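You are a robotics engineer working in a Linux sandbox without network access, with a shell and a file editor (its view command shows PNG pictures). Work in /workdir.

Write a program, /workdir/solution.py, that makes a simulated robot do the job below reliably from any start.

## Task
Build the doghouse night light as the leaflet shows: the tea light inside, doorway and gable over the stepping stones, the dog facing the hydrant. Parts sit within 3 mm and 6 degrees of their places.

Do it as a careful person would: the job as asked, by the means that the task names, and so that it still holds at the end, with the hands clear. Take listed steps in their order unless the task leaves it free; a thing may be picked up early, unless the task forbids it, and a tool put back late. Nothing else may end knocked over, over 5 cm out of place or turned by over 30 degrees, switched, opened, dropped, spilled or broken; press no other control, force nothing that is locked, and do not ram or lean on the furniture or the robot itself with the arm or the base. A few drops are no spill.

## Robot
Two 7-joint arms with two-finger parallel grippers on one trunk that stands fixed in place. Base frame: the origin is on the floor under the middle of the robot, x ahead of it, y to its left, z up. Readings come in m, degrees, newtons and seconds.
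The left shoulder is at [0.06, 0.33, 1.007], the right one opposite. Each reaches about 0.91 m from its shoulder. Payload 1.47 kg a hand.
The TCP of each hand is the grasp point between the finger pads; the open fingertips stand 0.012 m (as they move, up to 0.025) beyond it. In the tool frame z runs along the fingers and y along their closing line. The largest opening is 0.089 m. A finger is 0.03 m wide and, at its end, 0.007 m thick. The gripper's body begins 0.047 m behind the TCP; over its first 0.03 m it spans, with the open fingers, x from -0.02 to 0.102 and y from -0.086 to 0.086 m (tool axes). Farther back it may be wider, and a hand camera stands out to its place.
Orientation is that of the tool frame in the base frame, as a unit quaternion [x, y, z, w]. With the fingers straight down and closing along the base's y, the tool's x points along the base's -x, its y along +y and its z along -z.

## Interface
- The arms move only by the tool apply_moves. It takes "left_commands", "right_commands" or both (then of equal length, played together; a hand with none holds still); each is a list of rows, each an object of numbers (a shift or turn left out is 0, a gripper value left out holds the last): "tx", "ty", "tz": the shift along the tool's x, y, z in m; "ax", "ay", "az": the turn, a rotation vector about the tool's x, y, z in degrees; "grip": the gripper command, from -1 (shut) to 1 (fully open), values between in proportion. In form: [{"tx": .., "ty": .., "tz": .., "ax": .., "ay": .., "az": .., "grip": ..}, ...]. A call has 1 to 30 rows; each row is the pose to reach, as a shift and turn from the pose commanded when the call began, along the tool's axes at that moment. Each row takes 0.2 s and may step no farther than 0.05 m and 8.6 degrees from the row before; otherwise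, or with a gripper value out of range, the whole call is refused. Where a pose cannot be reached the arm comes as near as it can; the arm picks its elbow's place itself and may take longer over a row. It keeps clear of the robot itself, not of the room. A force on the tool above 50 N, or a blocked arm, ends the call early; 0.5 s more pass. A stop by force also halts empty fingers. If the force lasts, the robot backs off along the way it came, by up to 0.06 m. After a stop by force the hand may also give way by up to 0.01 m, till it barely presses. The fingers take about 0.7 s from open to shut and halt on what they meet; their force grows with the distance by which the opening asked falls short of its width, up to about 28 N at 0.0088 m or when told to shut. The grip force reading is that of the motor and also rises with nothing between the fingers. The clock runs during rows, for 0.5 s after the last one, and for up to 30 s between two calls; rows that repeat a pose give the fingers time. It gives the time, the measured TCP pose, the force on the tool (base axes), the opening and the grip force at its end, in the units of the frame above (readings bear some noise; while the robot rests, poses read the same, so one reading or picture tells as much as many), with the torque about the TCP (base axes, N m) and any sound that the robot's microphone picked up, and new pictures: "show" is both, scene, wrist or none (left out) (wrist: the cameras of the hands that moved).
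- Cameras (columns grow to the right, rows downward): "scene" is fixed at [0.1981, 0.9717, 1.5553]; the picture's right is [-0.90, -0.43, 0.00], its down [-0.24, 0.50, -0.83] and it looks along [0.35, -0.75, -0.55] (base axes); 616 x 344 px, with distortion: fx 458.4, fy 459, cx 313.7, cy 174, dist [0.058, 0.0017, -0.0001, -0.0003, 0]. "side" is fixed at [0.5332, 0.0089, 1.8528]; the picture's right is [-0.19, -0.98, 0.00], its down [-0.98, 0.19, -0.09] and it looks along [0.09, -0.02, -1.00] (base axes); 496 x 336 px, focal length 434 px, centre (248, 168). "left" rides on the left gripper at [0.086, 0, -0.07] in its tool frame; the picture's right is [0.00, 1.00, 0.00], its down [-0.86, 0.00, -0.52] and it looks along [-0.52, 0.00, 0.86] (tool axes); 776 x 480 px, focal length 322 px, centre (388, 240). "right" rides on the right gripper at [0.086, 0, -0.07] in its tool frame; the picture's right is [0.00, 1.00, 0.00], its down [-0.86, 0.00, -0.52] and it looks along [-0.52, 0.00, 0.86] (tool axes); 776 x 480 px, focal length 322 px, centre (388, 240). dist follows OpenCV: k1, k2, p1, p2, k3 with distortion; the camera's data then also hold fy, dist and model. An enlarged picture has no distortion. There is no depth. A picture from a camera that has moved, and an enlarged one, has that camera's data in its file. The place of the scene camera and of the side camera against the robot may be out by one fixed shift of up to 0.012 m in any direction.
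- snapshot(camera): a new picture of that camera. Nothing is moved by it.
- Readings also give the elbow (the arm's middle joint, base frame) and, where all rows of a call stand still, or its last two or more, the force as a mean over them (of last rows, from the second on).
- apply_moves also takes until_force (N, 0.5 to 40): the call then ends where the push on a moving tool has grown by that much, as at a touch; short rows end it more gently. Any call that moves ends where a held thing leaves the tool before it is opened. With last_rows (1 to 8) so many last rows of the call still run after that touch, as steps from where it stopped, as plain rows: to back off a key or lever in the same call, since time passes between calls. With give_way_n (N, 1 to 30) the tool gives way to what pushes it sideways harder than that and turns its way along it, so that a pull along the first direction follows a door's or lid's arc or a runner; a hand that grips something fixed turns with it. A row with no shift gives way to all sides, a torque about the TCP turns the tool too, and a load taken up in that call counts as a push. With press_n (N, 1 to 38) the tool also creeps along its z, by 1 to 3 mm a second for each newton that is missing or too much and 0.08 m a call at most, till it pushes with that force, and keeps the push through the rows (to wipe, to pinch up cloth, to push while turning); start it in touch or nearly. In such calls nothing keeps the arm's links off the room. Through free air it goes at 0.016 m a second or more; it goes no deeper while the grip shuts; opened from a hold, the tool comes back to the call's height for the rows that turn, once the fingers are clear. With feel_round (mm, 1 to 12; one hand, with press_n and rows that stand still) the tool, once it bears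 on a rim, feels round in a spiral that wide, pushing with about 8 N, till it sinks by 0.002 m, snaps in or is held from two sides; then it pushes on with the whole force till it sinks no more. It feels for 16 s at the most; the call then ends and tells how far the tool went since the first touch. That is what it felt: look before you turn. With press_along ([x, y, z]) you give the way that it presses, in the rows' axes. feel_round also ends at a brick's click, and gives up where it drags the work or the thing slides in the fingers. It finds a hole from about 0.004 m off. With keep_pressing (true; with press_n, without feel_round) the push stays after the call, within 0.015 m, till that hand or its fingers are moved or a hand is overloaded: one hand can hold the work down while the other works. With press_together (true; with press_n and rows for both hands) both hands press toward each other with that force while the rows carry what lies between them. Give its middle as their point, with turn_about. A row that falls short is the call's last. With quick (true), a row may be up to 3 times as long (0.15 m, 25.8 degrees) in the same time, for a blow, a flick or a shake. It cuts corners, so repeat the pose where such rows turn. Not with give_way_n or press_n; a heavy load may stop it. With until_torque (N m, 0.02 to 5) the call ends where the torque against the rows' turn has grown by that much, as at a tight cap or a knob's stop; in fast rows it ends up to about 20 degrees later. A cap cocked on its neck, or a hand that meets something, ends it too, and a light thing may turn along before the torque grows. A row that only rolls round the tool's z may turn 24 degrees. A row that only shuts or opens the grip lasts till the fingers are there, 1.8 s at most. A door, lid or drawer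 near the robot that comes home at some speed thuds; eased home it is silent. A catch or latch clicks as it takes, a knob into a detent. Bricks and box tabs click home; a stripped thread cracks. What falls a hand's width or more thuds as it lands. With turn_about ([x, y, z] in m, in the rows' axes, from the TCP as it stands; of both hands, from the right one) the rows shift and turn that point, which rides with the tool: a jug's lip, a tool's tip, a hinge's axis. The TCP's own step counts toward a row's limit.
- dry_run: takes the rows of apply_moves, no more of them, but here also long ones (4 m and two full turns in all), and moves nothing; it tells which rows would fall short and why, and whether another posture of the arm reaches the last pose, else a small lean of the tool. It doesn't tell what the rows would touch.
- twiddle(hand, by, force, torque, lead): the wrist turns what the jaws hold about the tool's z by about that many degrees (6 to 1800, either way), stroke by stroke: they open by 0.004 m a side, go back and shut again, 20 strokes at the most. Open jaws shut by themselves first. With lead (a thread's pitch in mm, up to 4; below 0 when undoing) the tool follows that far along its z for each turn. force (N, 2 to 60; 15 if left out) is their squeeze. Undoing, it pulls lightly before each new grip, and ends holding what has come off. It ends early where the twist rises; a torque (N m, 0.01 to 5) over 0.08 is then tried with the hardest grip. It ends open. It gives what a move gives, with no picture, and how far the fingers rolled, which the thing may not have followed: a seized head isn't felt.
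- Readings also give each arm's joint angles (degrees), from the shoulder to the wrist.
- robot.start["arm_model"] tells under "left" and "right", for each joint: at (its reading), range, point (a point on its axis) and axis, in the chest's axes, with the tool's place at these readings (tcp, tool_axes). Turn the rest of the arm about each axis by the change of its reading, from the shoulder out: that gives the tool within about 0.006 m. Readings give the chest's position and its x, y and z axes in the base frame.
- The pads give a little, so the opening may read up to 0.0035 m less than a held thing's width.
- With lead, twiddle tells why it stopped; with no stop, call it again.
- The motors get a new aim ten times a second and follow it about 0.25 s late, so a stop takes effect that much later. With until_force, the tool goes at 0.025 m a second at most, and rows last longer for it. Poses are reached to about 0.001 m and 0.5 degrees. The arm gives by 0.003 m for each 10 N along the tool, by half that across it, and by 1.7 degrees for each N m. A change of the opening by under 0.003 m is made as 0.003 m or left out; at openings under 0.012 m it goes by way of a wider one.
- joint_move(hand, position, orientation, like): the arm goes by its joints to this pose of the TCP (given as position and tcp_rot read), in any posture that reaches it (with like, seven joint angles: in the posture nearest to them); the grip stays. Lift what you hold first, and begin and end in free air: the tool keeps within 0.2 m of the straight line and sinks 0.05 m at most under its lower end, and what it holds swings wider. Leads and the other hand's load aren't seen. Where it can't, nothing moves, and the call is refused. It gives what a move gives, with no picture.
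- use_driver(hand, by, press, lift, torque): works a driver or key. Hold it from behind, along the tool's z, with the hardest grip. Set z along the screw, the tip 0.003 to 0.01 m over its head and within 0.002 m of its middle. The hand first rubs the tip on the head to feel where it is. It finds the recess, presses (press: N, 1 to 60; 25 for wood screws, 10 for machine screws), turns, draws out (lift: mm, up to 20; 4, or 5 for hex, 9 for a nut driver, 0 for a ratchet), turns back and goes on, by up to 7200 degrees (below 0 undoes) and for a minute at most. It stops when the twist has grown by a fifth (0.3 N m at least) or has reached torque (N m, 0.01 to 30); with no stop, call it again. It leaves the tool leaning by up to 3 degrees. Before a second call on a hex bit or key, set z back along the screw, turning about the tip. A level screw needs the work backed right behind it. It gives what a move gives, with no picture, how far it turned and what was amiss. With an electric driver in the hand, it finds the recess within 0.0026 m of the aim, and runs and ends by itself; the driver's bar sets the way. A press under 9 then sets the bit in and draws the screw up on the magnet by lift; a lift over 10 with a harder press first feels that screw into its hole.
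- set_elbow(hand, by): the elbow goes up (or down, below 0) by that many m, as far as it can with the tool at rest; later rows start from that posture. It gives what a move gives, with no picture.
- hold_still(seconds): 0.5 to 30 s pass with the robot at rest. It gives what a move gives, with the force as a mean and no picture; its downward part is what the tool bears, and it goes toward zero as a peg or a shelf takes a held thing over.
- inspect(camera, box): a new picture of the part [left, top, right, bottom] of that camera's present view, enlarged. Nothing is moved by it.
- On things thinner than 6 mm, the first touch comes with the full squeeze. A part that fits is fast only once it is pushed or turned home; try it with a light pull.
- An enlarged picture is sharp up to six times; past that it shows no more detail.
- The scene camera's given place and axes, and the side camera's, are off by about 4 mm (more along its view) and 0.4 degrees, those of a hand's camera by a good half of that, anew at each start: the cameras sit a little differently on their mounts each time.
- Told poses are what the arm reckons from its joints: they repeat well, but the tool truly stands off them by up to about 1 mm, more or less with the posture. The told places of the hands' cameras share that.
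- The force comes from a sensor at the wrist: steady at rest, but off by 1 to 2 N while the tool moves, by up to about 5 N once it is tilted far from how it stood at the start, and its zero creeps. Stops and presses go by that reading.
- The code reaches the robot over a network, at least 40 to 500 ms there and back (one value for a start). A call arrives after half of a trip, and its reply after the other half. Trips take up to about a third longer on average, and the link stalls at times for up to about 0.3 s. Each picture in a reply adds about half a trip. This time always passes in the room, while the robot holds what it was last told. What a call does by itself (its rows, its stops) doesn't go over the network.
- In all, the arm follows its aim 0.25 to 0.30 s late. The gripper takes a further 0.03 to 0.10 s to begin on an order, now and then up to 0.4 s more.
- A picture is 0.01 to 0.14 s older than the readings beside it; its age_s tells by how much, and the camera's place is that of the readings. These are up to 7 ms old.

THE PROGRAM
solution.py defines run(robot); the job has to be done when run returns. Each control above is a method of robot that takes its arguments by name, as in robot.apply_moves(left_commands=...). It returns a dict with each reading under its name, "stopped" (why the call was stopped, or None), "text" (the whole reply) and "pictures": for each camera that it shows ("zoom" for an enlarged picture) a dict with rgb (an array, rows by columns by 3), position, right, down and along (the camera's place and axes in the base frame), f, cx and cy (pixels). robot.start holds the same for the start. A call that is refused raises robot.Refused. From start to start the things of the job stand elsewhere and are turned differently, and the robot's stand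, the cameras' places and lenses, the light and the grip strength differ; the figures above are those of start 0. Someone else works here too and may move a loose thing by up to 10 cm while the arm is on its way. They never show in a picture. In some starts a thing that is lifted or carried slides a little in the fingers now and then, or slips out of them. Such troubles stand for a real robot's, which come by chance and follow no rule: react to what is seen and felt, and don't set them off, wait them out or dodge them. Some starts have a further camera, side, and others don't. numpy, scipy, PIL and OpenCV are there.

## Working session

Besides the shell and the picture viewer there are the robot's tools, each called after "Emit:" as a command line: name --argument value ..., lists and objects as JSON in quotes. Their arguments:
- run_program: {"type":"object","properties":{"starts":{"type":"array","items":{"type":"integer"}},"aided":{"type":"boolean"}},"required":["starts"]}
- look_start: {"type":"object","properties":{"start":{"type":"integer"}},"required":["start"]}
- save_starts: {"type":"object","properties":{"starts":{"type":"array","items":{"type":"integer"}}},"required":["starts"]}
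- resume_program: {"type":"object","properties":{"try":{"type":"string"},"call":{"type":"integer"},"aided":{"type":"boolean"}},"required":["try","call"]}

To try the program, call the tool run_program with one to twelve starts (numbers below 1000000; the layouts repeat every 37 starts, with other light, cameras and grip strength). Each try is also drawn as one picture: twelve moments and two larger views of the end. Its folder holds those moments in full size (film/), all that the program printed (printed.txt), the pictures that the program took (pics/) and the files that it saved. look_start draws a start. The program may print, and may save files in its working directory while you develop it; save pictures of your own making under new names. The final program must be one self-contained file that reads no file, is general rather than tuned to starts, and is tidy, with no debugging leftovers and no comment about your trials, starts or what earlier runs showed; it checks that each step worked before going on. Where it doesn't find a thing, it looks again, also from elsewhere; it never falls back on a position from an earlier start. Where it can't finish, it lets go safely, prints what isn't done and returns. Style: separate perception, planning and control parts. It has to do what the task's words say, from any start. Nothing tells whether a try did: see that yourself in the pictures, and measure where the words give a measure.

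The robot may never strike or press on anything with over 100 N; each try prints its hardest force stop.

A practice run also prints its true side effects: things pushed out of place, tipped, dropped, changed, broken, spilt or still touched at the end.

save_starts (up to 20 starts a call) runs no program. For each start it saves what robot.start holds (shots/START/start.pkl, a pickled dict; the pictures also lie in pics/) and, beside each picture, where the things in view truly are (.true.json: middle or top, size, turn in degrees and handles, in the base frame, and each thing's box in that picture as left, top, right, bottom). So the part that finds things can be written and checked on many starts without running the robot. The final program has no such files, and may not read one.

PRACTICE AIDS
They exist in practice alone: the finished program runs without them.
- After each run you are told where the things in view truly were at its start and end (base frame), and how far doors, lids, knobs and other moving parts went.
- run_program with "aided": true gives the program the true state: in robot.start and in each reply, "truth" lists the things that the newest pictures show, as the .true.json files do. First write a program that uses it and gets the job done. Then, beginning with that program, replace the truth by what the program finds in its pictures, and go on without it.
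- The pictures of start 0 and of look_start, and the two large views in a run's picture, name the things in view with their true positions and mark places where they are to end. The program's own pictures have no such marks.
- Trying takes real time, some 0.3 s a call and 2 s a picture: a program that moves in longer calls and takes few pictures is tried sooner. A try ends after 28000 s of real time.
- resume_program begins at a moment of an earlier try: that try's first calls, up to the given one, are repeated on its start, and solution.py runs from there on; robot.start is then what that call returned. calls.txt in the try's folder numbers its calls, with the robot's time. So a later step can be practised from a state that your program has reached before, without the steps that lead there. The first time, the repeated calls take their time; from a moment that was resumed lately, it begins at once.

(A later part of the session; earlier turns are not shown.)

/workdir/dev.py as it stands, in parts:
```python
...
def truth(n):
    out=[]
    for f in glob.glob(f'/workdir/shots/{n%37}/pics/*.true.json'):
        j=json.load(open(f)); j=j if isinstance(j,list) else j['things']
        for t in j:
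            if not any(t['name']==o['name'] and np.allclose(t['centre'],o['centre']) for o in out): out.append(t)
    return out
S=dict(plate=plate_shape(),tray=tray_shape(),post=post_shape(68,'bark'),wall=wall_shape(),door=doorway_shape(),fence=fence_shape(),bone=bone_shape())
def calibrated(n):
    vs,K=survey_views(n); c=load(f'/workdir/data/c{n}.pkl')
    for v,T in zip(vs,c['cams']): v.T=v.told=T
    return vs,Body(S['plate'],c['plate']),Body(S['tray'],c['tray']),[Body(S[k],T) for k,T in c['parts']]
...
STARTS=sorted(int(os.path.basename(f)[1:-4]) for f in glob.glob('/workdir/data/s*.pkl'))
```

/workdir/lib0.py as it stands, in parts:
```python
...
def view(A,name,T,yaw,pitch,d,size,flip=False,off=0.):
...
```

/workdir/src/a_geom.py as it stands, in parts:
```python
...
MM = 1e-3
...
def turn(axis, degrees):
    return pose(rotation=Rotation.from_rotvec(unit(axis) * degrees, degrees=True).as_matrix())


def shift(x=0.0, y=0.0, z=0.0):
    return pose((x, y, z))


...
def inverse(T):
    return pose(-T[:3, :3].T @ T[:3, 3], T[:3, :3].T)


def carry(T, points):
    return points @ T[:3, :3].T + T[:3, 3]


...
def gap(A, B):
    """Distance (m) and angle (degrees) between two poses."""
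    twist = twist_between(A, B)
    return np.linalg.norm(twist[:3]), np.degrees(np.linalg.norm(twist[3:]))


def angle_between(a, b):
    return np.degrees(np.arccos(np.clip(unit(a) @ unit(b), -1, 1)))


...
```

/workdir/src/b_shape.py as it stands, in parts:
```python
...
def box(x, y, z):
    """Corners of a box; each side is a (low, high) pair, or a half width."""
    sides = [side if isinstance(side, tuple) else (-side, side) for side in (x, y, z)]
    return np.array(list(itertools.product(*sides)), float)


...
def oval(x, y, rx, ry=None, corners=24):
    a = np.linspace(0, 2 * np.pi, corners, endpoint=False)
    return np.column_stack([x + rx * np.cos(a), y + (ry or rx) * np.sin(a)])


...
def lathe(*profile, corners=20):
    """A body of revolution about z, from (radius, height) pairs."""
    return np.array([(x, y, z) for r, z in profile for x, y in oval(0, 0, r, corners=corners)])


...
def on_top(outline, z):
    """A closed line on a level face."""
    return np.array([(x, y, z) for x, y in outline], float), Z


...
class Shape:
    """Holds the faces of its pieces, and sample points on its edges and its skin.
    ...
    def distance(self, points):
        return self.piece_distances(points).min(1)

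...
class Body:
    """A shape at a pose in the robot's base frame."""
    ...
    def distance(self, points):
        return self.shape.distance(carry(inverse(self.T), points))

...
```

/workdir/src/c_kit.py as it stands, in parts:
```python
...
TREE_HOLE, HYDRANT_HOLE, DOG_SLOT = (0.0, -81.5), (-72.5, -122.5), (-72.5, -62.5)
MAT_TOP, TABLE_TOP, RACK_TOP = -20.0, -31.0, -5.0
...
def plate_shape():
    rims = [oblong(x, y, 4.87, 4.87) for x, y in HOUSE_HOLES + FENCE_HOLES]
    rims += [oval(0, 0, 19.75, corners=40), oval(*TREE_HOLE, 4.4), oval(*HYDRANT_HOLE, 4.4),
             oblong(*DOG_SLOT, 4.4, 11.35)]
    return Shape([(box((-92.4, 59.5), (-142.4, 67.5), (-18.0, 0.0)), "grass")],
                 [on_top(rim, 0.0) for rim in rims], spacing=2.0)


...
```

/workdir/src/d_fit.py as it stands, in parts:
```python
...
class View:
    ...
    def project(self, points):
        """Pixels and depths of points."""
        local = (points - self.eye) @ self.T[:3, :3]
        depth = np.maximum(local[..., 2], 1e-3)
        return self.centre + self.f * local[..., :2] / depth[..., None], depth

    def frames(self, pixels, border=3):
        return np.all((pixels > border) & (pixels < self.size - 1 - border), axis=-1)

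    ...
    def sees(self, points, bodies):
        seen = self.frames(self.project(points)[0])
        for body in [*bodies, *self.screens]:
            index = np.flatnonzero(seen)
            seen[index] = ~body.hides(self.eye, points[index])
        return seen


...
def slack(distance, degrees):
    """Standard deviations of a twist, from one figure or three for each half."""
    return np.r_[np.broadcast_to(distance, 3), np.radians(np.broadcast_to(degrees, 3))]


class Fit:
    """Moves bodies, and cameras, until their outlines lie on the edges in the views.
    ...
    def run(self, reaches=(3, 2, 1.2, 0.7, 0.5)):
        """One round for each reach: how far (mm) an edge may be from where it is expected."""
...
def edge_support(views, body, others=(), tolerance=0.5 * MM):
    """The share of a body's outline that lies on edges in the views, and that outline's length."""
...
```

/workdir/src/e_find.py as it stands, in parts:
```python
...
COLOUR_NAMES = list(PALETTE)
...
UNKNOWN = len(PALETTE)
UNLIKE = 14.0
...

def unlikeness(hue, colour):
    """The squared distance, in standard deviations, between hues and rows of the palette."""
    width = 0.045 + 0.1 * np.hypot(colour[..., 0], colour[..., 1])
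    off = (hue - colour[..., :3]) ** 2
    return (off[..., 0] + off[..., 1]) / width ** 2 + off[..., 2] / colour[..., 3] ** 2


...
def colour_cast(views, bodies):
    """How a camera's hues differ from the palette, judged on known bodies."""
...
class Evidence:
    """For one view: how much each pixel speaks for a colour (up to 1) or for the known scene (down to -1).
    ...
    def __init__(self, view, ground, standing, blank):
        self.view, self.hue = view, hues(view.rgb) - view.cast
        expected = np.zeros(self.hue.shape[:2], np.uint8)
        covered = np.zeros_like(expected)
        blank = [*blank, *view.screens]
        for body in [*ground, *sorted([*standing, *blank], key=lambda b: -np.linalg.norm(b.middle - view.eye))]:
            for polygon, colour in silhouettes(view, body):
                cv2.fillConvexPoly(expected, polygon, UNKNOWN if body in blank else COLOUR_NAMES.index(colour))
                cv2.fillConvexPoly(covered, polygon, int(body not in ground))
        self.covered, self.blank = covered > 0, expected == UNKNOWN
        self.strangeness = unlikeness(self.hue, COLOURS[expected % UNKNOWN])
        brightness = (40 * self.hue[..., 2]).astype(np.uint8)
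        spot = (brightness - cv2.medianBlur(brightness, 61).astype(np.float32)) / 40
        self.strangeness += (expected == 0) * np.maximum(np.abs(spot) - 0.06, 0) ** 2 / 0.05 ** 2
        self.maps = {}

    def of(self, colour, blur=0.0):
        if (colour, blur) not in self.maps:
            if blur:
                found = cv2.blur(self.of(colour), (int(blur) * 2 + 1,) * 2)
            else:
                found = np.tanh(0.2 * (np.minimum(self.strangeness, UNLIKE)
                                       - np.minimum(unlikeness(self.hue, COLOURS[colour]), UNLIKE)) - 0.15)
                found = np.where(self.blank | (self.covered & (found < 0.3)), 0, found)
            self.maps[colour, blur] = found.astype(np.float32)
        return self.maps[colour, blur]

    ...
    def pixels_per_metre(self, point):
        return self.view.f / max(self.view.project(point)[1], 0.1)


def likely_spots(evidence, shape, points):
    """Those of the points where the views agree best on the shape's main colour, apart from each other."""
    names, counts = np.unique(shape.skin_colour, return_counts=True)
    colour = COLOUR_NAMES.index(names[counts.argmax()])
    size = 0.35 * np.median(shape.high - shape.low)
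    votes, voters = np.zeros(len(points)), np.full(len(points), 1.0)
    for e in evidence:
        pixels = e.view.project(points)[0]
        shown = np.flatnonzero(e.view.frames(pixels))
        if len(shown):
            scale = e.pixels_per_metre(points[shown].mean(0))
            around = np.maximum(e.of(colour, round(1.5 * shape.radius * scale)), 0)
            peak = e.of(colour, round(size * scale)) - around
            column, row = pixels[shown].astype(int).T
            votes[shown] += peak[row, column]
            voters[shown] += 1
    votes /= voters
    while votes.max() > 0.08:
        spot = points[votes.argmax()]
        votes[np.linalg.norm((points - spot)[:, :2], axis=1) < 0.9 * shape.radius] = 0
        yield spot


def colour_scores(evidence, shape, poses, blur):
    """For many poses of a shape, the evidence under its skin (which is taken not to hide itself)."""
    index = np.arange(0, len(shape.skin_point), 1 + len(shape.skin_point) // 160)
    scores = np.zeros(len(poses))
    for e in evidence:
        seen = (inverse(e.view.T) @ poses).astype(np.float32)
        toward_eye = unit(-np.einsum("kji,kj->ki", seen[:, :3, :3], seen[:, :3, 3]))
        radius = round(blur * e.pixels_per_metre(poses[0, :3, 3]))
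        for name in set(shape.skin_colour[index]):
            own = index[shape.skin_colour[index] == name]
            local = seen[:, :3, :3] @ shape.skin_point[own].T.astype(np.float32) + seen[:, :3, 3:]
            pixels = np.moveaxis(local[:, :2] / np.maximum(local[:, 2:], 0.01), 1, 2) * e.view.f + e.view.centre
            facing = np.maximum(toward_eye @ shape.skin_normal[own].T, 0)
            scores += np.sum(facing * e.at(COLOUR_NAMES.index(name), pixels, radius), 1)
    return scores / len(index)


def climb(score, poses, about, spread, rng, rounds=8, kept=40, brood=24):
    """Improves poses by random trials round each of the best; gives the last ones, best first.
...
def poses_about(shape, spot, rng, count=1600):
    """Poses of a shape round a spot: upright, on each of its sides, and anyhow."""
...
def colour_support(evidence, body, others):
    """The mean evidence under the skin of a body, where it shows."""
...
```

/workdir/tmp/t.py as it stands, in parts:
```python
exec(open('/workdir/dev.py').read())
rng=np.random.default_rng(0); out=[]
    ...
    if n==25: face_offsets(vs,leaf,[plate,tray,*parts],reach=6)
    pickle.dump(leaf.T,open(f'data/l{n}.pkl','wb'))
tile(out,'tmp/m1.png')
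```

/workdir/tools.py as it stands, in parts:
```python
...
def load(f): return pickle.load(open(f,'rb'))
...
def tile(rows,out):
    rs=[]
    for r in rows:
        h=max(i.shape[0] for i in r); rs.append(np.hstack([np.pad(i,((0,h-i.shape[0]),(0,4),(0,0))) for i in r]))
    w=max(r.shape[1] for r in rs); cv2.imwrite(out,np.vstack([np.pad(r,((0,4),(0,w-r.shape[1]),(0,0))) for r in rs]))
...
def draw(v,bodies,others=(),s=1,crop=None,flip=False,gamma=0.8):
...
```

View /workdir/tmp/m1.png

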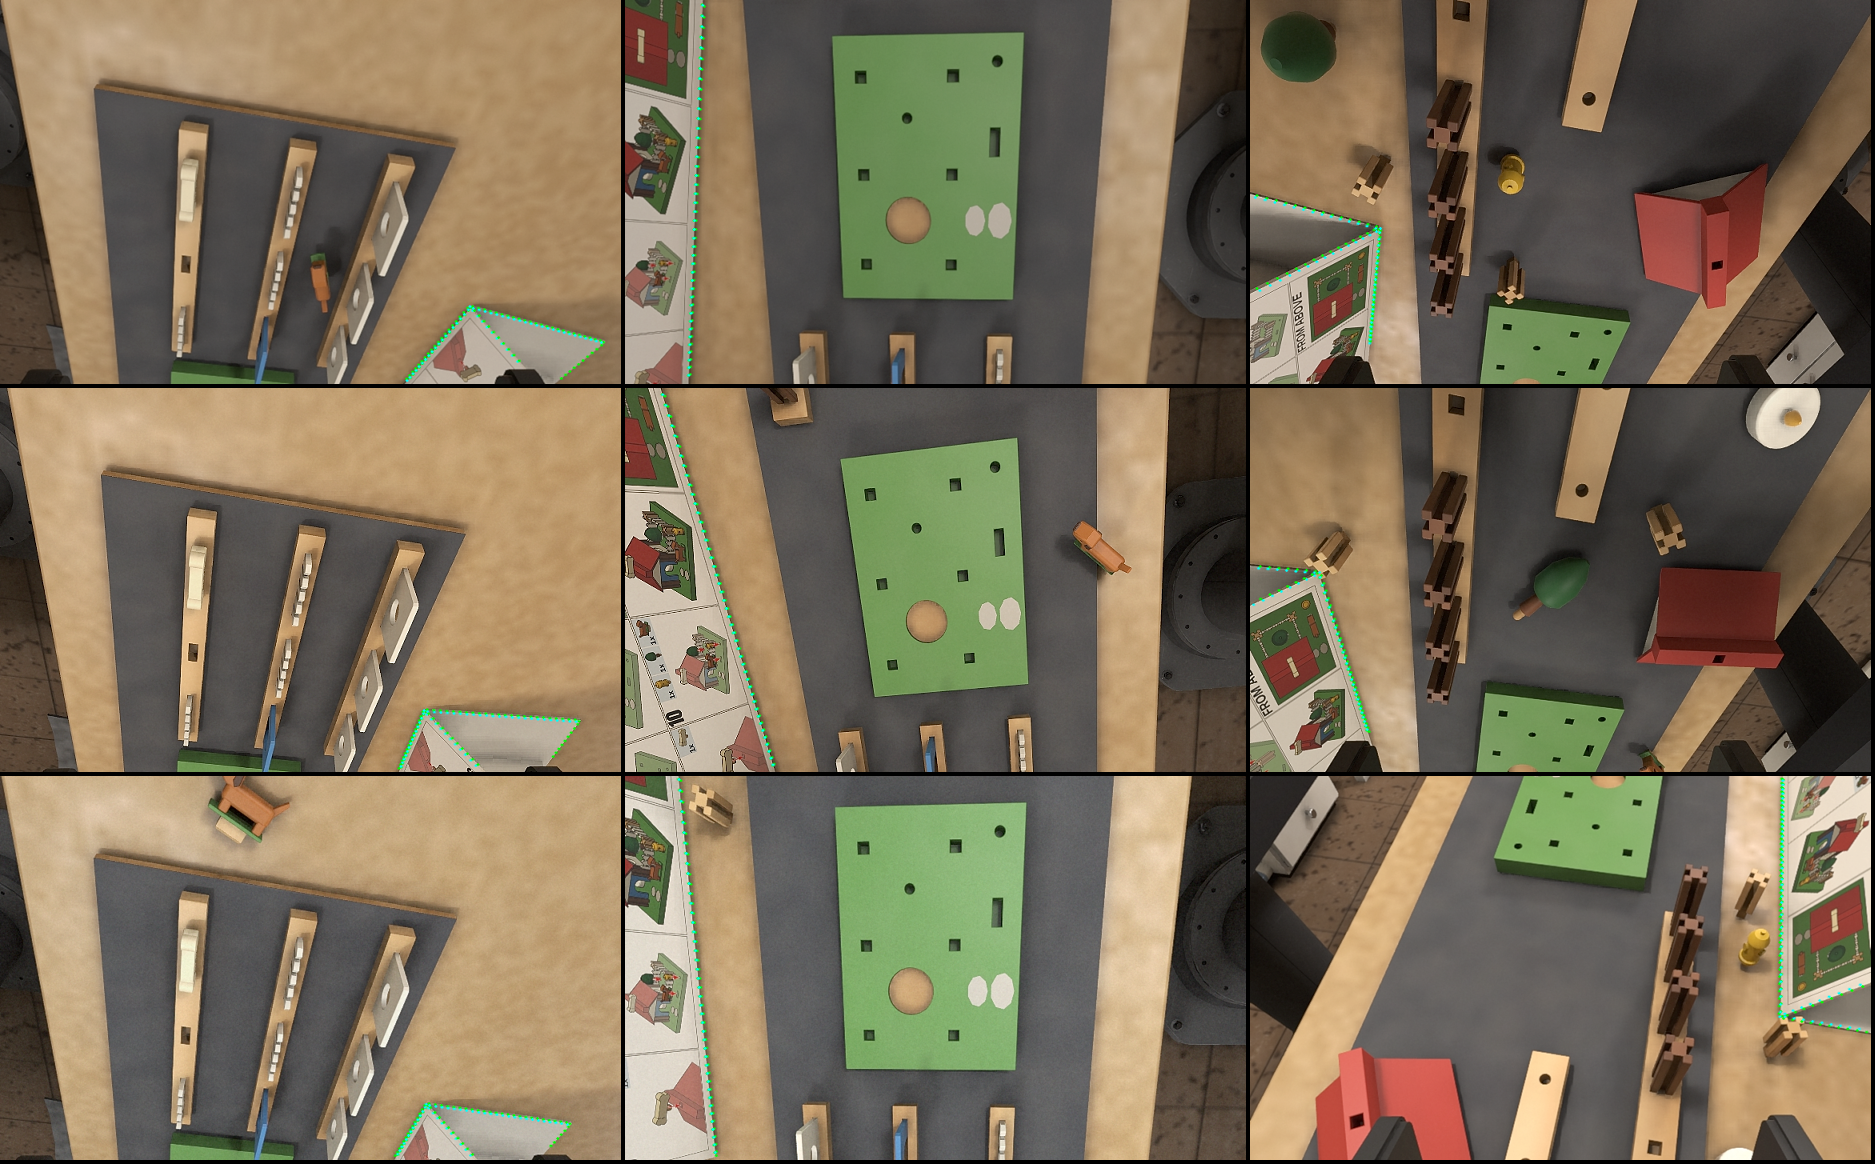

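```bash
cd /workdir && cat >> src/e_find.py <<'E'


def credit(evidence, body, others):
    """How well the views bear out a body, from 0 to 1: by its edges and by its colours."""
    edges = edge_support([e.view for e in evidence], body, others, 0.7 * MM)[0]
    return edges * (0.6 + 0.4 * np.clip(1.3 * colour_support(evidence, body, others), -1, 1))


def distinct(poses, kind, count):
    """The first few poses that differ by more than the kind's symmetry."""
    def outermost(T):
        return carry(T, np.array([kind.shape.middle, kind.shape.middle + kind.shape.radius * Z]))

    kept = []
    for T in poses:
        if all(min(gap(T @ S, other)[1] for S in kind.symmetries) > 20 and not kind.twirls
               or np.linalg.norm(outermost(T) - outermost(other), axis=1).max() > 0.25 * kind.shape.radius
               for other in kept):
            kept.append(T)
    return kept[:count]


def best_fit(evidence, shape, starts, others, reaches=(3, 2, 1.2)):
    """Fits a shape from each of several poses; gives the best credit and its body."""
    fits = []
    for T in starts:
        body = Body(shape, T)
        Fit([e.view for e in evidence], {body: slack(4 * MM, 12)}, others=others).run(reaches)
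        fits.append((credit(evidence, body, others), body))
    return max(fits, key=lambda fit: fit[0])


def fit_at(evidence, kind, spot, others, rng):
    """The best pose of a kind of part near a spot, and its credit."""
    shape = kind.shape
    evidence = [e for e in evidence if e.view.frames(e.view.project(spot)[0], -10)]
    evidence = sorted(evidence, key=lambda e: -e.pixels_per_metre(spot))[:6]
    others = [o for o in others if o.distance(spot[None])[0] < 0.15]
    poses = climb(lambda trials, step: colour_scores(evidence, shape, trials, 0.07 * shape.radius * step),
                  poses_about(shape, spot, rng), shape.middle, slack(0.1 * shape.radius, 12), rng)
    starts = [T @ turn(Z, a) for T in distinct(poses, kind, 3) for a in kind.twirls or (0,)]
    body = best_fit(evidence, shape, starts, others)[1]
    over = shift(*shape.middle) @ turn(X, 180) @ shift(*-shape.middle)
    starts = [body.T @ turn(Z, a) for a in kind.twirls or (0, 180)] + [body.T @ over, body.T @ turn(Z, 180) @ over]
    return best_fit(evidence, shape, starts, others, (3, 2, 1.2, 0.8, 0.6))
E
cat > tmp/t2.py <<'E'
exec(open('/workdir/dev.py').read())
import sys
from types import SimpleNamespace as NS
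def sym(n): return [turn(Z,360*k/n) for k in range(n)]
KINDS=dict(roof=NS(symmetries=sym(2),twirls=()),tea=NS(symmetries=sym(12),twirls=(0,)),tree=NS(symmetries=sym(12),twirls=(0,)),hydrant=NS(symmetries=sym(1),twirls=range(0,360,60)),dog=NS(symmetries=sym(1),twirls=()),fpost=NS(symmetries=sym(4),twirls=(0,30,60)))
for k in KINDS: KINDS[k].shape=S[k]
rng=np.random.default_rng(0); out=[]
for n in [int(a) for a in sys.argv[1:]] or STARTS:
    vs,plate,tray,parts=calibrated(n); t=time.time()
    for h in('left','right'):
        c=colour_cast([v for v in vs if v.hand==h],[plate,tray])
        for v in vs:
            if v.hand==h: v.cast=c
    best=None
    for a in range(-14,15,7):
        for x in(.2,.235):
            leaf=Body(S['leaflet'],tray.T@shift(x,-.02,-.03)@turn(Z,a))
            Fit(vs,{leaf:slack((.03,.03,.001),(.1,.1,5))},others=[]).run((25,14,8,4,2))
            s=edge_support(vs,leaf,[],2*MM)[0]
            if best is None or s>best[0]: best=(s,leaf)
    leaf=best[1]; pickle.dump(leaf.T,open(f'data/l{n}.pkl','wb'))
    G=carry(tray.T,np.array([(x,y,z) for x in np.arange(-.22,.27,.005) for y in np.arange(-.58,.5,.005) for z in(-.02,-.005,.012)]))
    G=G[leaf.distance(G)>.01]
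    found=[]; txt=f'{n} leaf {best[0]:.2f} {time.time()-t:.1f}s'; row=[]
    for k in('roof','tea','tree','hydrant','dog','fpost','fpost'):
        t=time.time(); ev=[Evidence(v,[tray,plate],parts+[b for _,b in found],[leaf]) for v in vs]; res=[]
        oth=[plate,tray,*parts,*[b for _,b in found]]
        for spot in itertools.islice(likely_spots(ev,S[k],G),5):
            res.append(fit_at(ev,KINDS[k],spot,oth,rng))
            if res[-1][0]>.6: break
        if not res: txt+=f'\n   {k} none'; continue
        c,b=max(res,key=lambda r:r[0]); found.append((k,b))
        tr=[t_ for t_ in truth(n) if t_['name']=={'dog':'wooden dog','roof':'doghouse roof','fpost':'fence post'}.get(k)]
        e=min([np.linalg.norm(np.array(t_['centre'])-b.middle)*1e3 for t_ in tr],default=0)
        txt+=f' | {k} {[round(float(r[0]),2) for r in res]} t{angle_between(b.T[:3,2],Z):.0f} e{e:.0f} {time.time()-t:.0f}s'
        v=max([v for v in vs if v.frames(v.project(b.middle)[0],15)] or vs,key=lambda v:v.sees(carry(b.T,b.shape.skin_point[::20]),oth).mean()*v.f/v.project(b.middle)[1])
        s=130/(b.shape.radius*1.15*v.f/v.project(b.middle)[1]); p=(v.project(b.middle)[0]*s).astype(int)
        im=np.pad(draw(v,[b],oth,s=s),((130,130),(130,130),(0,0))); row.append(im[p[1]:p[1]+260,p[0]:p[0]+260] if p.min()>=0 else im[:260,:260])
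    print(txt,flush=True); out.append(row); pickle.dump([(k,b.T) for k,b in found],open(f'data/p{n}.pkl','wb'))
tile(out,f'tmp/m{os.environ.get("O","1")}.png')
E
export OMP_NUM_THREADS=1 OPENBLAS_NUM_THREADS=1; (O=1 python3 tmp/t2.py 0 1 2 5 9 15 > tmp/o1.txt &  O=2 python3 tmp/t2.py 16 19 25 28 30 31 > tmp/o2.txt; wait); cat tmp/o1.txt tmp/o2.txt
```

```text
0 leaf 0.89 1.2s | roof [0.74] t1 e1 1s | tea [0.88] t21 e0 1s | tree [0.84] t0 e0 1s | hydrant [0.72] t0 e0 2s | dog [0.22, 0.26, 0.27, 0.19, 0.21] t18 e834 2s | fpost [0.13, 0.78] t0 e1 2s | fpost [0.12, 0.2, 0.2, 0.19, 0.27] t128 e483 5s
1 leaf 0.81 1.1s | roof [0.77] t0 e1 1s | tea [0.94] t1 e0 1s | tree [0.81] t90 e0 1s | hydrant [0.68] t0 e0 1s | dog [0.23, 0.24, 0.27, 0.26, 0.21] t78 e685 3s | fpost [0.79] t0 e1 1s | fpost [0.17, 0.42, 0.23, 0.29, 0.21] t169 e5 4s
2 leaf 0.86 1.2s | roof [0.79] t3 e1 1s | tea [0.84] t1 e0 1s | tree [0.84] t90 e0 1s | hydrant [0.67] t0 e0 1s | dog [0.28, 0.25, 0.25, 0.2, 0.27] t46 e631 2s | fpost [0.14, 0.21, 0.22, 0.19, 0.27] t106 e422 4s | fpost [0.21, 0.22, 0.21, 0.21, 0.22] t93 e4 5s
5 leaf 0.87 1.1s | roof [0.74] t1 e1 1s | tea [0.92] t1 e0 1s | tree [0.81] t91 e0 1s | hydrant [0.72] t0 e0 1s | dog [0.2, 0.18, 0.24, 0.65] t1 e1 2s | fpost [0.14, 0.8] t0 e1 2s | fpost [0.2, 0.35, 0.19, 0.37, 0.07] t106 e478 4s
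9 leaf 0.87 1.1s | roof [0.64] t1 e1 1s | tea [0.76] t179 e0 1s | tree [0.69] t97 e0 1s | hydrant [0.75] t0 e0 1s | dog [0.28, 0.25, 0.18, 0.26, 0.21] t113 e1012 3s | fpost [0.15, 0.71] t0 e1 2s | fpost [0.16, 0.43, 0.24, 0.35, 0.18] t12 e1 3s
15 leaf 0.88 1.2s | roof [0.76] t0 e1 1s | tea [0.87] t1 e0 1s | tree [0.79] t91 e0 1s | hydrant [0.71] t0 e0 2s | dog [0.2, 0.23, 0.24, 0.21, 0.18] t82 e823 2s | fpost [0.18, 0.52, 0.18, 0.51, 0.28] t80 e3 4s | fpost [0.2, 0.16, 0.25, 0.21, 0.32] t84 e301 3s
16 leaf 0.87 1.1s | roof [0.69] t1 e1 1s | tea [0.81] t1 e0 1s | tree [0.71] t90 e0 1s | hydrant [0.59, 0.59] t1 e0 3s | dog [0.19, 0.2, 0.25, 0.27, 0.2] t20 e755 3s | fpost [0.14, 0.72] t0 e2 2s | fpost [0.18, 0.4, 0.16, 0.33, 0.88] t85 e603 3s
19 leaf 0.84 1.2s | roof [0.73] t12 e1 1s | tea [0.9] t0 e0 1s | tree [0.83] t0 e0 1s | hydrant [0.72] t0 e0 2s | dog [0.24, 0.31, 0.26, 0.28, 0.23] t7 e805 2s | fpost [0.14, 0.77] t0 e1 2s | fpost [0.15, 0.79] t0 e1 2s
25 leaf 0.86 1.3s | roof [0.7] t1 e1 1s | tea [0.82] t1 e0 1s | tree [0.76] t1 e0 1s | hydrant [0.61] t1 e0 1s | dog [0.26, 0.2, 0.21, 0.22, 0.23] t118 e1055 3s | fpost [0.15, 0.23, 0.25, 0.18, 0.34] t84 e625 4s | fpost [0.15, 0.23, 0.21, 0.18, 0.25] t102 e228 4s
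28 leaf 0.85 1.2s | roof [0.67] t1 e0 1s | tea [0.85] t1 e0 1s | tree [0.79] t1 e0 1s | hydrant [0.7] t0 e0 1s | dog [0.23, 0.29, 0.22, 0.19, 0.24] t126 e702 2s | fpost [0.14, 0.34, 0.4, 0.19, 0.28] t89 e8 4s | fpost [0.19, 0.17, 0.25, 0.14, 0.25] t86 e274 3s
30 leaf 0.88 1.2s | roof [0.75] t1 e0 1s | tea [0.8] t25 e0 1s | tree [0.75] t91 e0 1s | hydrant [0.7] t0 e0 1s | dog [0.21, 0.26, 0.26, 0.29, 0.22] t127 e889 2s | fpost [0.15, 0.77] t0 e1 2s | fpost [0.15, 0.21, 0.22, 0.26, 0.27] t30 e495 4s
31 leaf 0.90 1.2s | roof [0.71] t1 e1 1s | tea [0.66] t0 e0 1s | tree [0.83] t90 e0 1s | hydrant [0.67] t0 e0 1s | dog [0.23, 0.27, 0.27, 0.25, 0.21] t83 e872 3s | fpost [0.12, 0.8] t0 e1 2s | fpost [0.16, 0.73] t1 e1 2s
```

```bash
cd /workdir && cat > tmp/t3.py <<'E'
exec(open('/workdir/dev.py').read())
out=[]
for n,k in((0,1),(0,6),(2,6),(16,10),(25,8),(28,6)):
    vs,plate,tray,parts=calibrated(n); leaf=Body(S['leaflet'],load(f'data/l{n}.pkl')); v=vs[k]
    v.cast=colour_cast([w for w in vs if w.hand==v.hand],[plate,tray])
    f=[Body(S[k],T) for k,T in load(f'data/p{n}.pkl')[:4]]
    e=Evidence(v,[tray,plate],parts+f,[leaf])
    g=lambda m: np.dstack([np.clip(-m*255,0,255),np.clip(m*255,0,255),np.clip(m*255,0,255)]).astype(np.uint8)
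    out.append([cv2.resize(i,None,fx=.7,fy=.7,interpolation=cv2.INTER_AREA) for i in(v.rgb[...,::-1],g(e.of(COLOUR_NAMES.index('fur'))),g(e.of(COLOUR_NAMES.index('wood'))))])
tile(out,'tmp/m3.png')
E
python3 tmp/t3.py
```

```text
(no output)
```

View /workdir/tmp/m3.png

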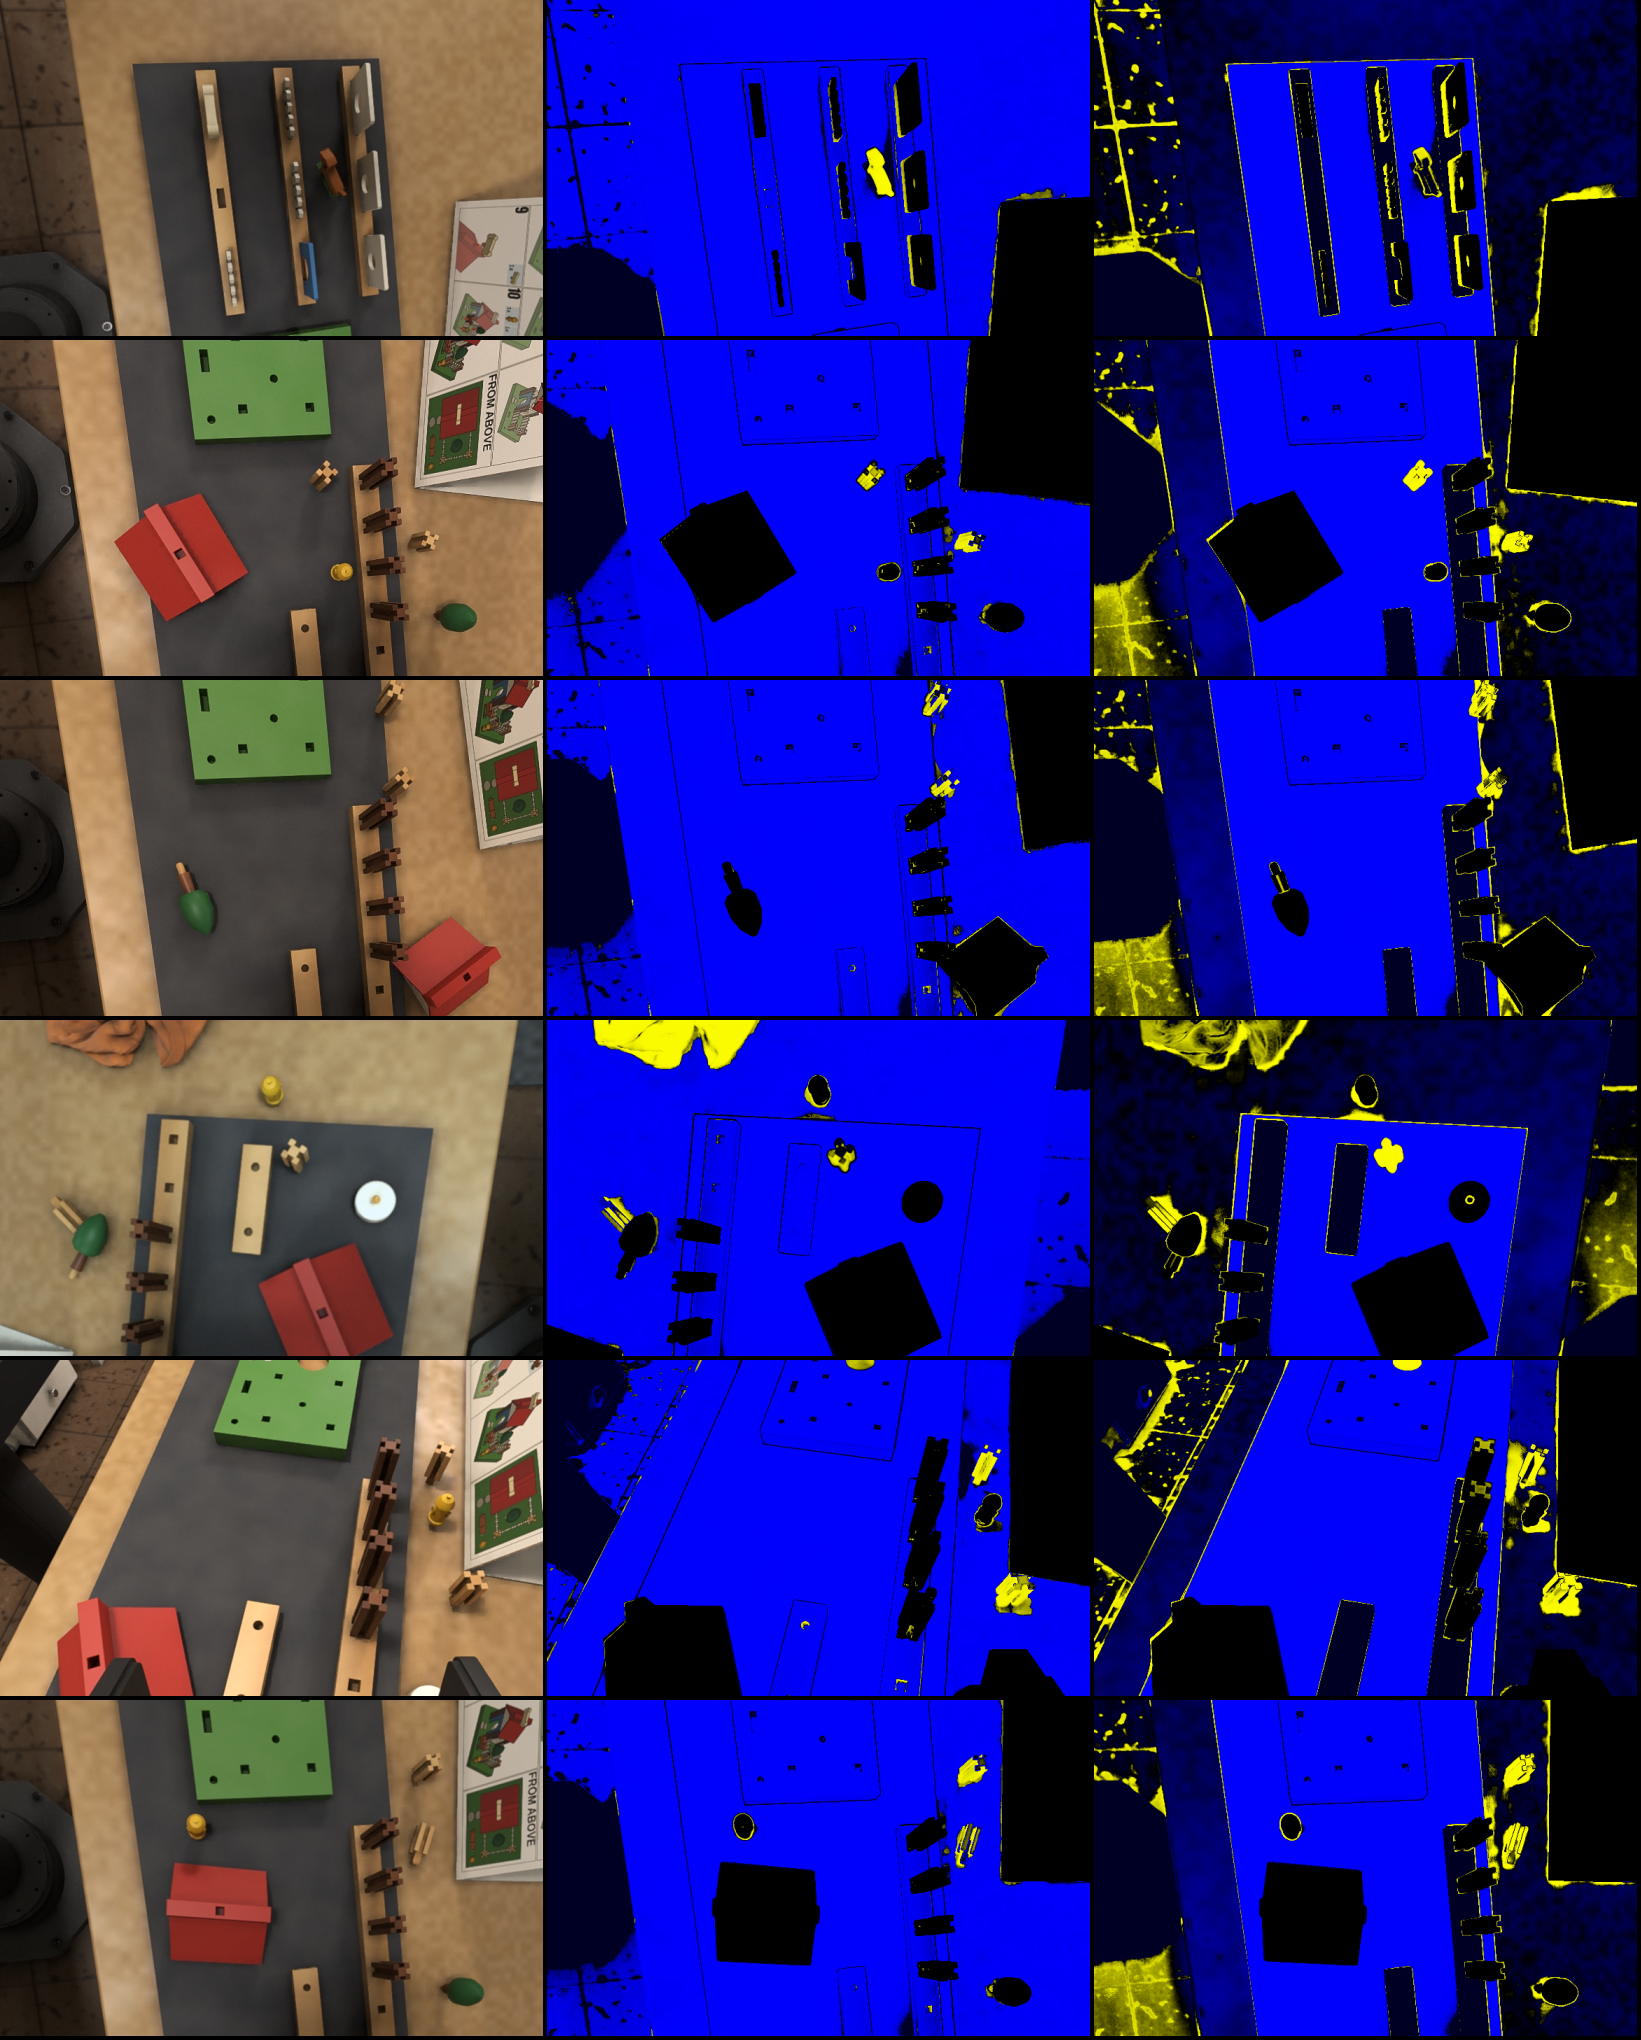

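```bash
cd /workdir && python3 - <<'E'
s=open('src/c_kit.py').read()
s=s.replace('''    return Shape([(box((-92.4, 59.5), (-142.4, 67.5), (-18.0, 0.0)), "grass")],
                 [on_top(rim, 0.0) for rim in rims], spacing=2.0)
''','''    board, recess = box((-92.4, 59.5), (-142.4, 67.5), (-18.0, 0.0)), lathe((19.75, -1), (19.75, 0), corners=40)
    return Shape([(board, "grass"), (recess, "wood")], [on_top(rim, 0.0) for rim in rims], spacing=2.0)


def table_shape():
    return Shape([(box((-212.0, 600.0), 700.0, (TABLE_TOP - 60, TABLE_TOP)), "table")], spacing=50.0)
''').replace("rims += [oval(0, 0, 19.75, corners=40), oval(*TREE_HOLE, 4.4), oval(*HYDRANT_HOLE, 4.4),\n             oblong","rims += [oval(0, 0, 19.75, corners=40), oval(*TREE_HOLE, 4.4), oval(*HYDRANT_HOLE, 4.4),\n             oblong")
open('src/c_kit.py','w').write(s)
s=open('src/e_find.py').read()
s=s.replace("expected = np.zeros(self.hue.shape[:2], np.uint8)","expected = np.full(self.hue.shape[:2], UNKNOWN, np.uint8)")
s=s.replace('''                found = cv2.blur(self.of(colour), (int(blur) * 2 + 1,) * 2)''','''                found = smooth(self.of(colour), blur)''')
s=s.replace('''def unlikeness(''','''def smooth(image, radius):
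    return cv2.blur(image, (2 * round(radius) + 1,) * 2)


def unlikeness(''')
i=s.index('def likely_spots'); j=s.index('def colour_scores')
s=s[:i]+'''def poll(evidence, points, picture_of):
    """For each point, a cautious mean over the views of a picture made from the evidence and its scale."""
    votes, voters = np.zeros(len(points)), np.full(len(points), 0.7)
    for e in evidence:
        pixels = e.view.project(points)[0]
        shown = np.flatnonzero(e.view.frames(pixels))
        if len(shown):
            column, row = pixels[shown].astype(int).T
            votes[shown] += picture_of(e, e.pixels_per_metre(points[shown].mean(0)))[row, column]
            voters[shown] += 1 - 0.7 * (e.covered | e.blank)[row, column]
    return votes / voters


def likely_spots(evidence, shape, points):
    """Yields those of the points where the views show a patch of the shape's colour and size, best first."""
    names, counts = np.unique(shape.skin_colour, return_counts=True)
    colour = COLOUR_NAMES.index(names[counts.argmax()])

    def patches(e, scale):
        found = np.maximum(e.of(colour), 0)
        return smooth(found, 0.25 * shape.radius * scale) - smooth(found, 1.2 * shape.radius * scale)

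    votes = poll(evidence, points, patches)
    while votes.max() > 0.1:
        spot = points[votes.argmax()]
        votes[np.linalg.norm((points - spot)[:, :2], axis=1) < 0.9 * shape.radius] = 0
        yield spot


def find_clutter(evidence, tray, height=45.0, cell=5.0):
    """Prisms round whatever lies on the table that is unknown and larger than the kit's small parts."""
    x, y = np.meshgrid(np.arange(-190, 330, cell), np.arange(-660, 560, cell))
    cells = np.stack([x, y, np.full_like(x, TABLE_TOP + 15)], -1)
    strange = poll(evidence, carry(tray.T, cells.reshape(-1, 3) * MM),
                   lambda e, _: (e.strangeness > UNLIKE) & ~e.covered & ~e.blank).reshape(x.shape) > 0.5
    strange = cv2.morphologyEx(strange.astype(np.uint8), cv2.MORPH_OPEN, np.ones((8, 8)))
    patches = cv2.findContours(strange, cv2.RETR_EXTERNAL, cv2.CHAIN_APPROX_SIMPLE)[0]
    outlines = [cells[patch[:, 0, 1], patch[:, 0, 0], :2] for patch in patches if cv2.contourArea(patch) > 110]
    prisms = [np.array([(x, y, TABLE_TOP + z) for x, y in line for z in (0, height)]) for line in outlines]
    return [Body(Shape([(prism, "fur")], spacing=8.0), tray.T) for prism in prisms]


'''+s[j:]
s=s.replace('''    edges = edge_support([e.view for e in evidence], body, others, 0.7 * MM)[0]
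    return edges * (0.6 + 0.4 * np.clip(1.3 * colour_support(evidence, body, others), -1, 1))
''','''    edges, length = edge_support([e.view for e in evidence], body, others, 0.7 * MM)
    colours = np.clip(1.5 * colour_support(evidence, body, others), -1, 1)
    return edges * (0.6 + 0.4 * colours) * min(1, length / (6 * body.shape.radius))


def clearance(body, others):
    """The least distance between a body and others; below zero where they overlap."""
    points = carry(body.T, body.shape.probes)
    return min(other.distance(points).min() for other in others)
''')
s=s.replace('''        fits.append((credit(evidence, body, others), body))''','''        unrest = max(abs(clearance(body, others)) - 2.5 * MM, 0)
        fits.append((credit(evidence, body, others) / (1 + (unrest / (6 * MM)) ** 2), body))''')
open('src/e_find.py','w').write(s)
s=open('tmp/t2.py').read()
s=s.replace("t=time.time(); ev=[Evidence(v,[tray,plate],parts+[b for _,b in found],[leaf]) for v in vs]; res=[]","""t=time.time(); ev=[Evidence(v,[table,tray,plate],parts+[b for _,b in found],[leaf,*clut]) for v in vs]; res=[]
        if k=='tea': clut=find_clutter(ev,tray); txt+=str([(c.shape.low[:2].round(2).tolist(),c.shape.high[:2].round(2).tolist()) for c in clut])""")
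s=s.replace("    found=[];","    table=Body(table_shape(),tray.T); clut=[]; found=[];").replace("oth=[plate,","oth=[table,plate,")
s=s.replace("""    best=None
    for a in range(-14,15,7):""","""    best=(1,Body(S['leaflet'],load(f'data/l{n}.pkl'))) if os.path.exists(f'data/l{n}.pkl') else None
    for a in range(-14,15,7) if best is None else ():""").replace("f'{n} leaf {best[0]:.2f} {time.time()-t:.1f}s'","f'{n}'")
s=s.replace("txt+=f' | {k} {[round(float(r[0]),2) for r in res]} t{angle_between(b.T[:3,2],Z):.0f} e{e:.0f} {time.time()-t:.0f}s'","txt+=f' |{k[:2]} '+','.join(f'{r[0]*100:.0f}' for r in res)+f' t{angle_between(b.T[:3,2],Z):.0f}'+(f' e{e:.0f}' if e>1.6 else '')")
open('tmp/t2.py','w').write(s)
E
cat > tmp/all.sh <<'E'
export OMP_NUM_THREADS=1 OPENBLAS_NUM_THREADS=1; (O=1 python3 tmp/t2.py 0 1 2 5 9 15 > tmp/o1.txt &  O=2 python3 tmp/t2.py 16 19 25 28 30 31 > tmp/o2.txt; wait); cat tmp/o1.txt tmp/o2.txt
E
time bash tmp/all.sh
```

```text
0 |ro 74 t1[] |te 9,88 t21 |tr 89 t0 |hy 73 t0 |do 60 t1 e2 |fp 36,34,80 t0 |fp 41,43,32,35,16 t91 e446
1 |ro 78 t1[] |te 94 t1 |tr 81 t90 |hy 68 t0 |do 53,15,5,13,14 t1 |fp 19,33,79 t0 |fp 26,28,35,30,21 t94 e703
2 |ro 79 t3[] |te 9,85 t1 |tr 84 t90 |hy 67 t0 |do 66 t1 |fp 20,36,33,19,36 t84 e402 |fp 40,11,24,20,36 t95 e305
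5 |ro 71 t1[] |te 4,10,9,92 t1 |tr 80 t91 |hy 72 t0 |do 67 t1 |fp 36,36,37,34,25 t92 e617 |fp 80 t0
9 |ro 64 t1[] |te 75 t1 |tr 70 t97 |hy 75 t0 |do 66 t1 |fp 17,31,7,32,33 t89 e469 |fp 30,29,30,36,32 t163 e5
15 |ro 76 t0[] |te 2,13,87 t1 |tr 79 t91 |hy 71 t0 |do 61 t1 |fp 32,36,31,34,35 t80 e411 |fp 29,29,27,33,26 t93 e229
16 |ro 69 t1[] |te 8,81 t2 |tr 71 t90 |hy 59,59,45,9 t1 |do 69 t0 |fp 25,12,38,34,32 t87 e710 |fp 16,49,17,33,34 t98 e511
19 |ro 73 t12[] |te 9,3,91 t0 |tr 88 t0 |hy 72 t0 |do 54,14,54,14,27 t1 e2 |fp 19,41,76 t0 |fp 20,31,13,34,29 t90 e482
25 |ro 68 t1[] |te 82 t1 |tr 79 t1 |hy 61 t1 |do 13,61 t89 e2 |fp 11,18,32,22,13 t90 e294 |fp 35,18,34,32,11 t88 e384
28 |ro 69 t1[] |te 10,85 t1 |tr 81 t1 |hy 69 t0 |do 62 t2 |fp 37,33,30,32,11 t87 e356 |fp 30,8,8,27,7 t91 e362
30 |ro 73 t1[] |te 10,79 t26 |tr 75 t91 |hy 70 t0 |do 16,63 t40 e2 |fp 31,33,40,77 t0 |fp 34,26,32,26,33 t90 e488
31 |ro 71 t1[] |te 14,10,69 t0 |tr 83 t90 |hy 67 t0 |do 20,65 t11 |fp 23,73 t1 |fp 34,80 t0
real	1m17.009s
user	2m24.110s
sys	0m1.855s
```

```bash
cd /workdir && cat > tmp/t3.py <<'E'
exec(open('/workdir/dev.py').read())
out=[]
for n in(2,9,15,25,28,16):
    vs,plate,tray,parts=calibrated(n); leaf=Body(S['leaflet'],load(f'data/l{n}.pkl')); table=Body(table_shape(),tray.T)
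    for h in('left','right'):
        c=colour_cast([w for w in vs if w.hand==h],[plate,tray])
        for w in vs:
            if w.hand==h: w.cast=c
    f=[Body(S[k],T) for k,T in load(f'data/p{n}.pkl')[:5]]
    ev=[Evidence(v,[table,tray,plate],parts+f,[leaf]) for v in vs]
    xs,ys=np.arange(.3,-.22,-.005),np.arange(.55,-.68,-.005)
    G=carry(tray.T,np.array([(x,y,z) for z in(-.02,-.005,.012) for x in xs for y in ys]))
    def patches(e,scale):
        found=np.maximum(e.of(1),0); r=S['fpost'].radius
        return smooth(found,.25*r*scale)-smooth(found,1.2*r*scale)
    a=poll(ev,G,patches).reshape(3,len(xs),-1).max(0)
    b=poll(ev,G,lambda e,_:(e.strangeness>UNLIKE)&~e.covered&~e.blank).reshape(3,len(xs),-1)[0]
    row=[cv2.resize(np.dstack([np.clip(m*255,0,255)]*3).astype(np.uint8),None,fx=2.5,fy=2.5) for m in(a*1.5,b)]
    for t in truth(n):
        if t['name']=='fence post':
            p=carry(inverse(tray.T),np.array(t['centre'])); cv2.circle(row[0],(int((.55-p[1])*500),int((.3-p[0])*500)),14,(0,255,0),1)
    out.append(row)
tile([out[i]+out[i+1][:1] for i in(0,2,4)],'tmp/m3.png')
E
python3 tmp/t3.py
```

```text
(no output)
```

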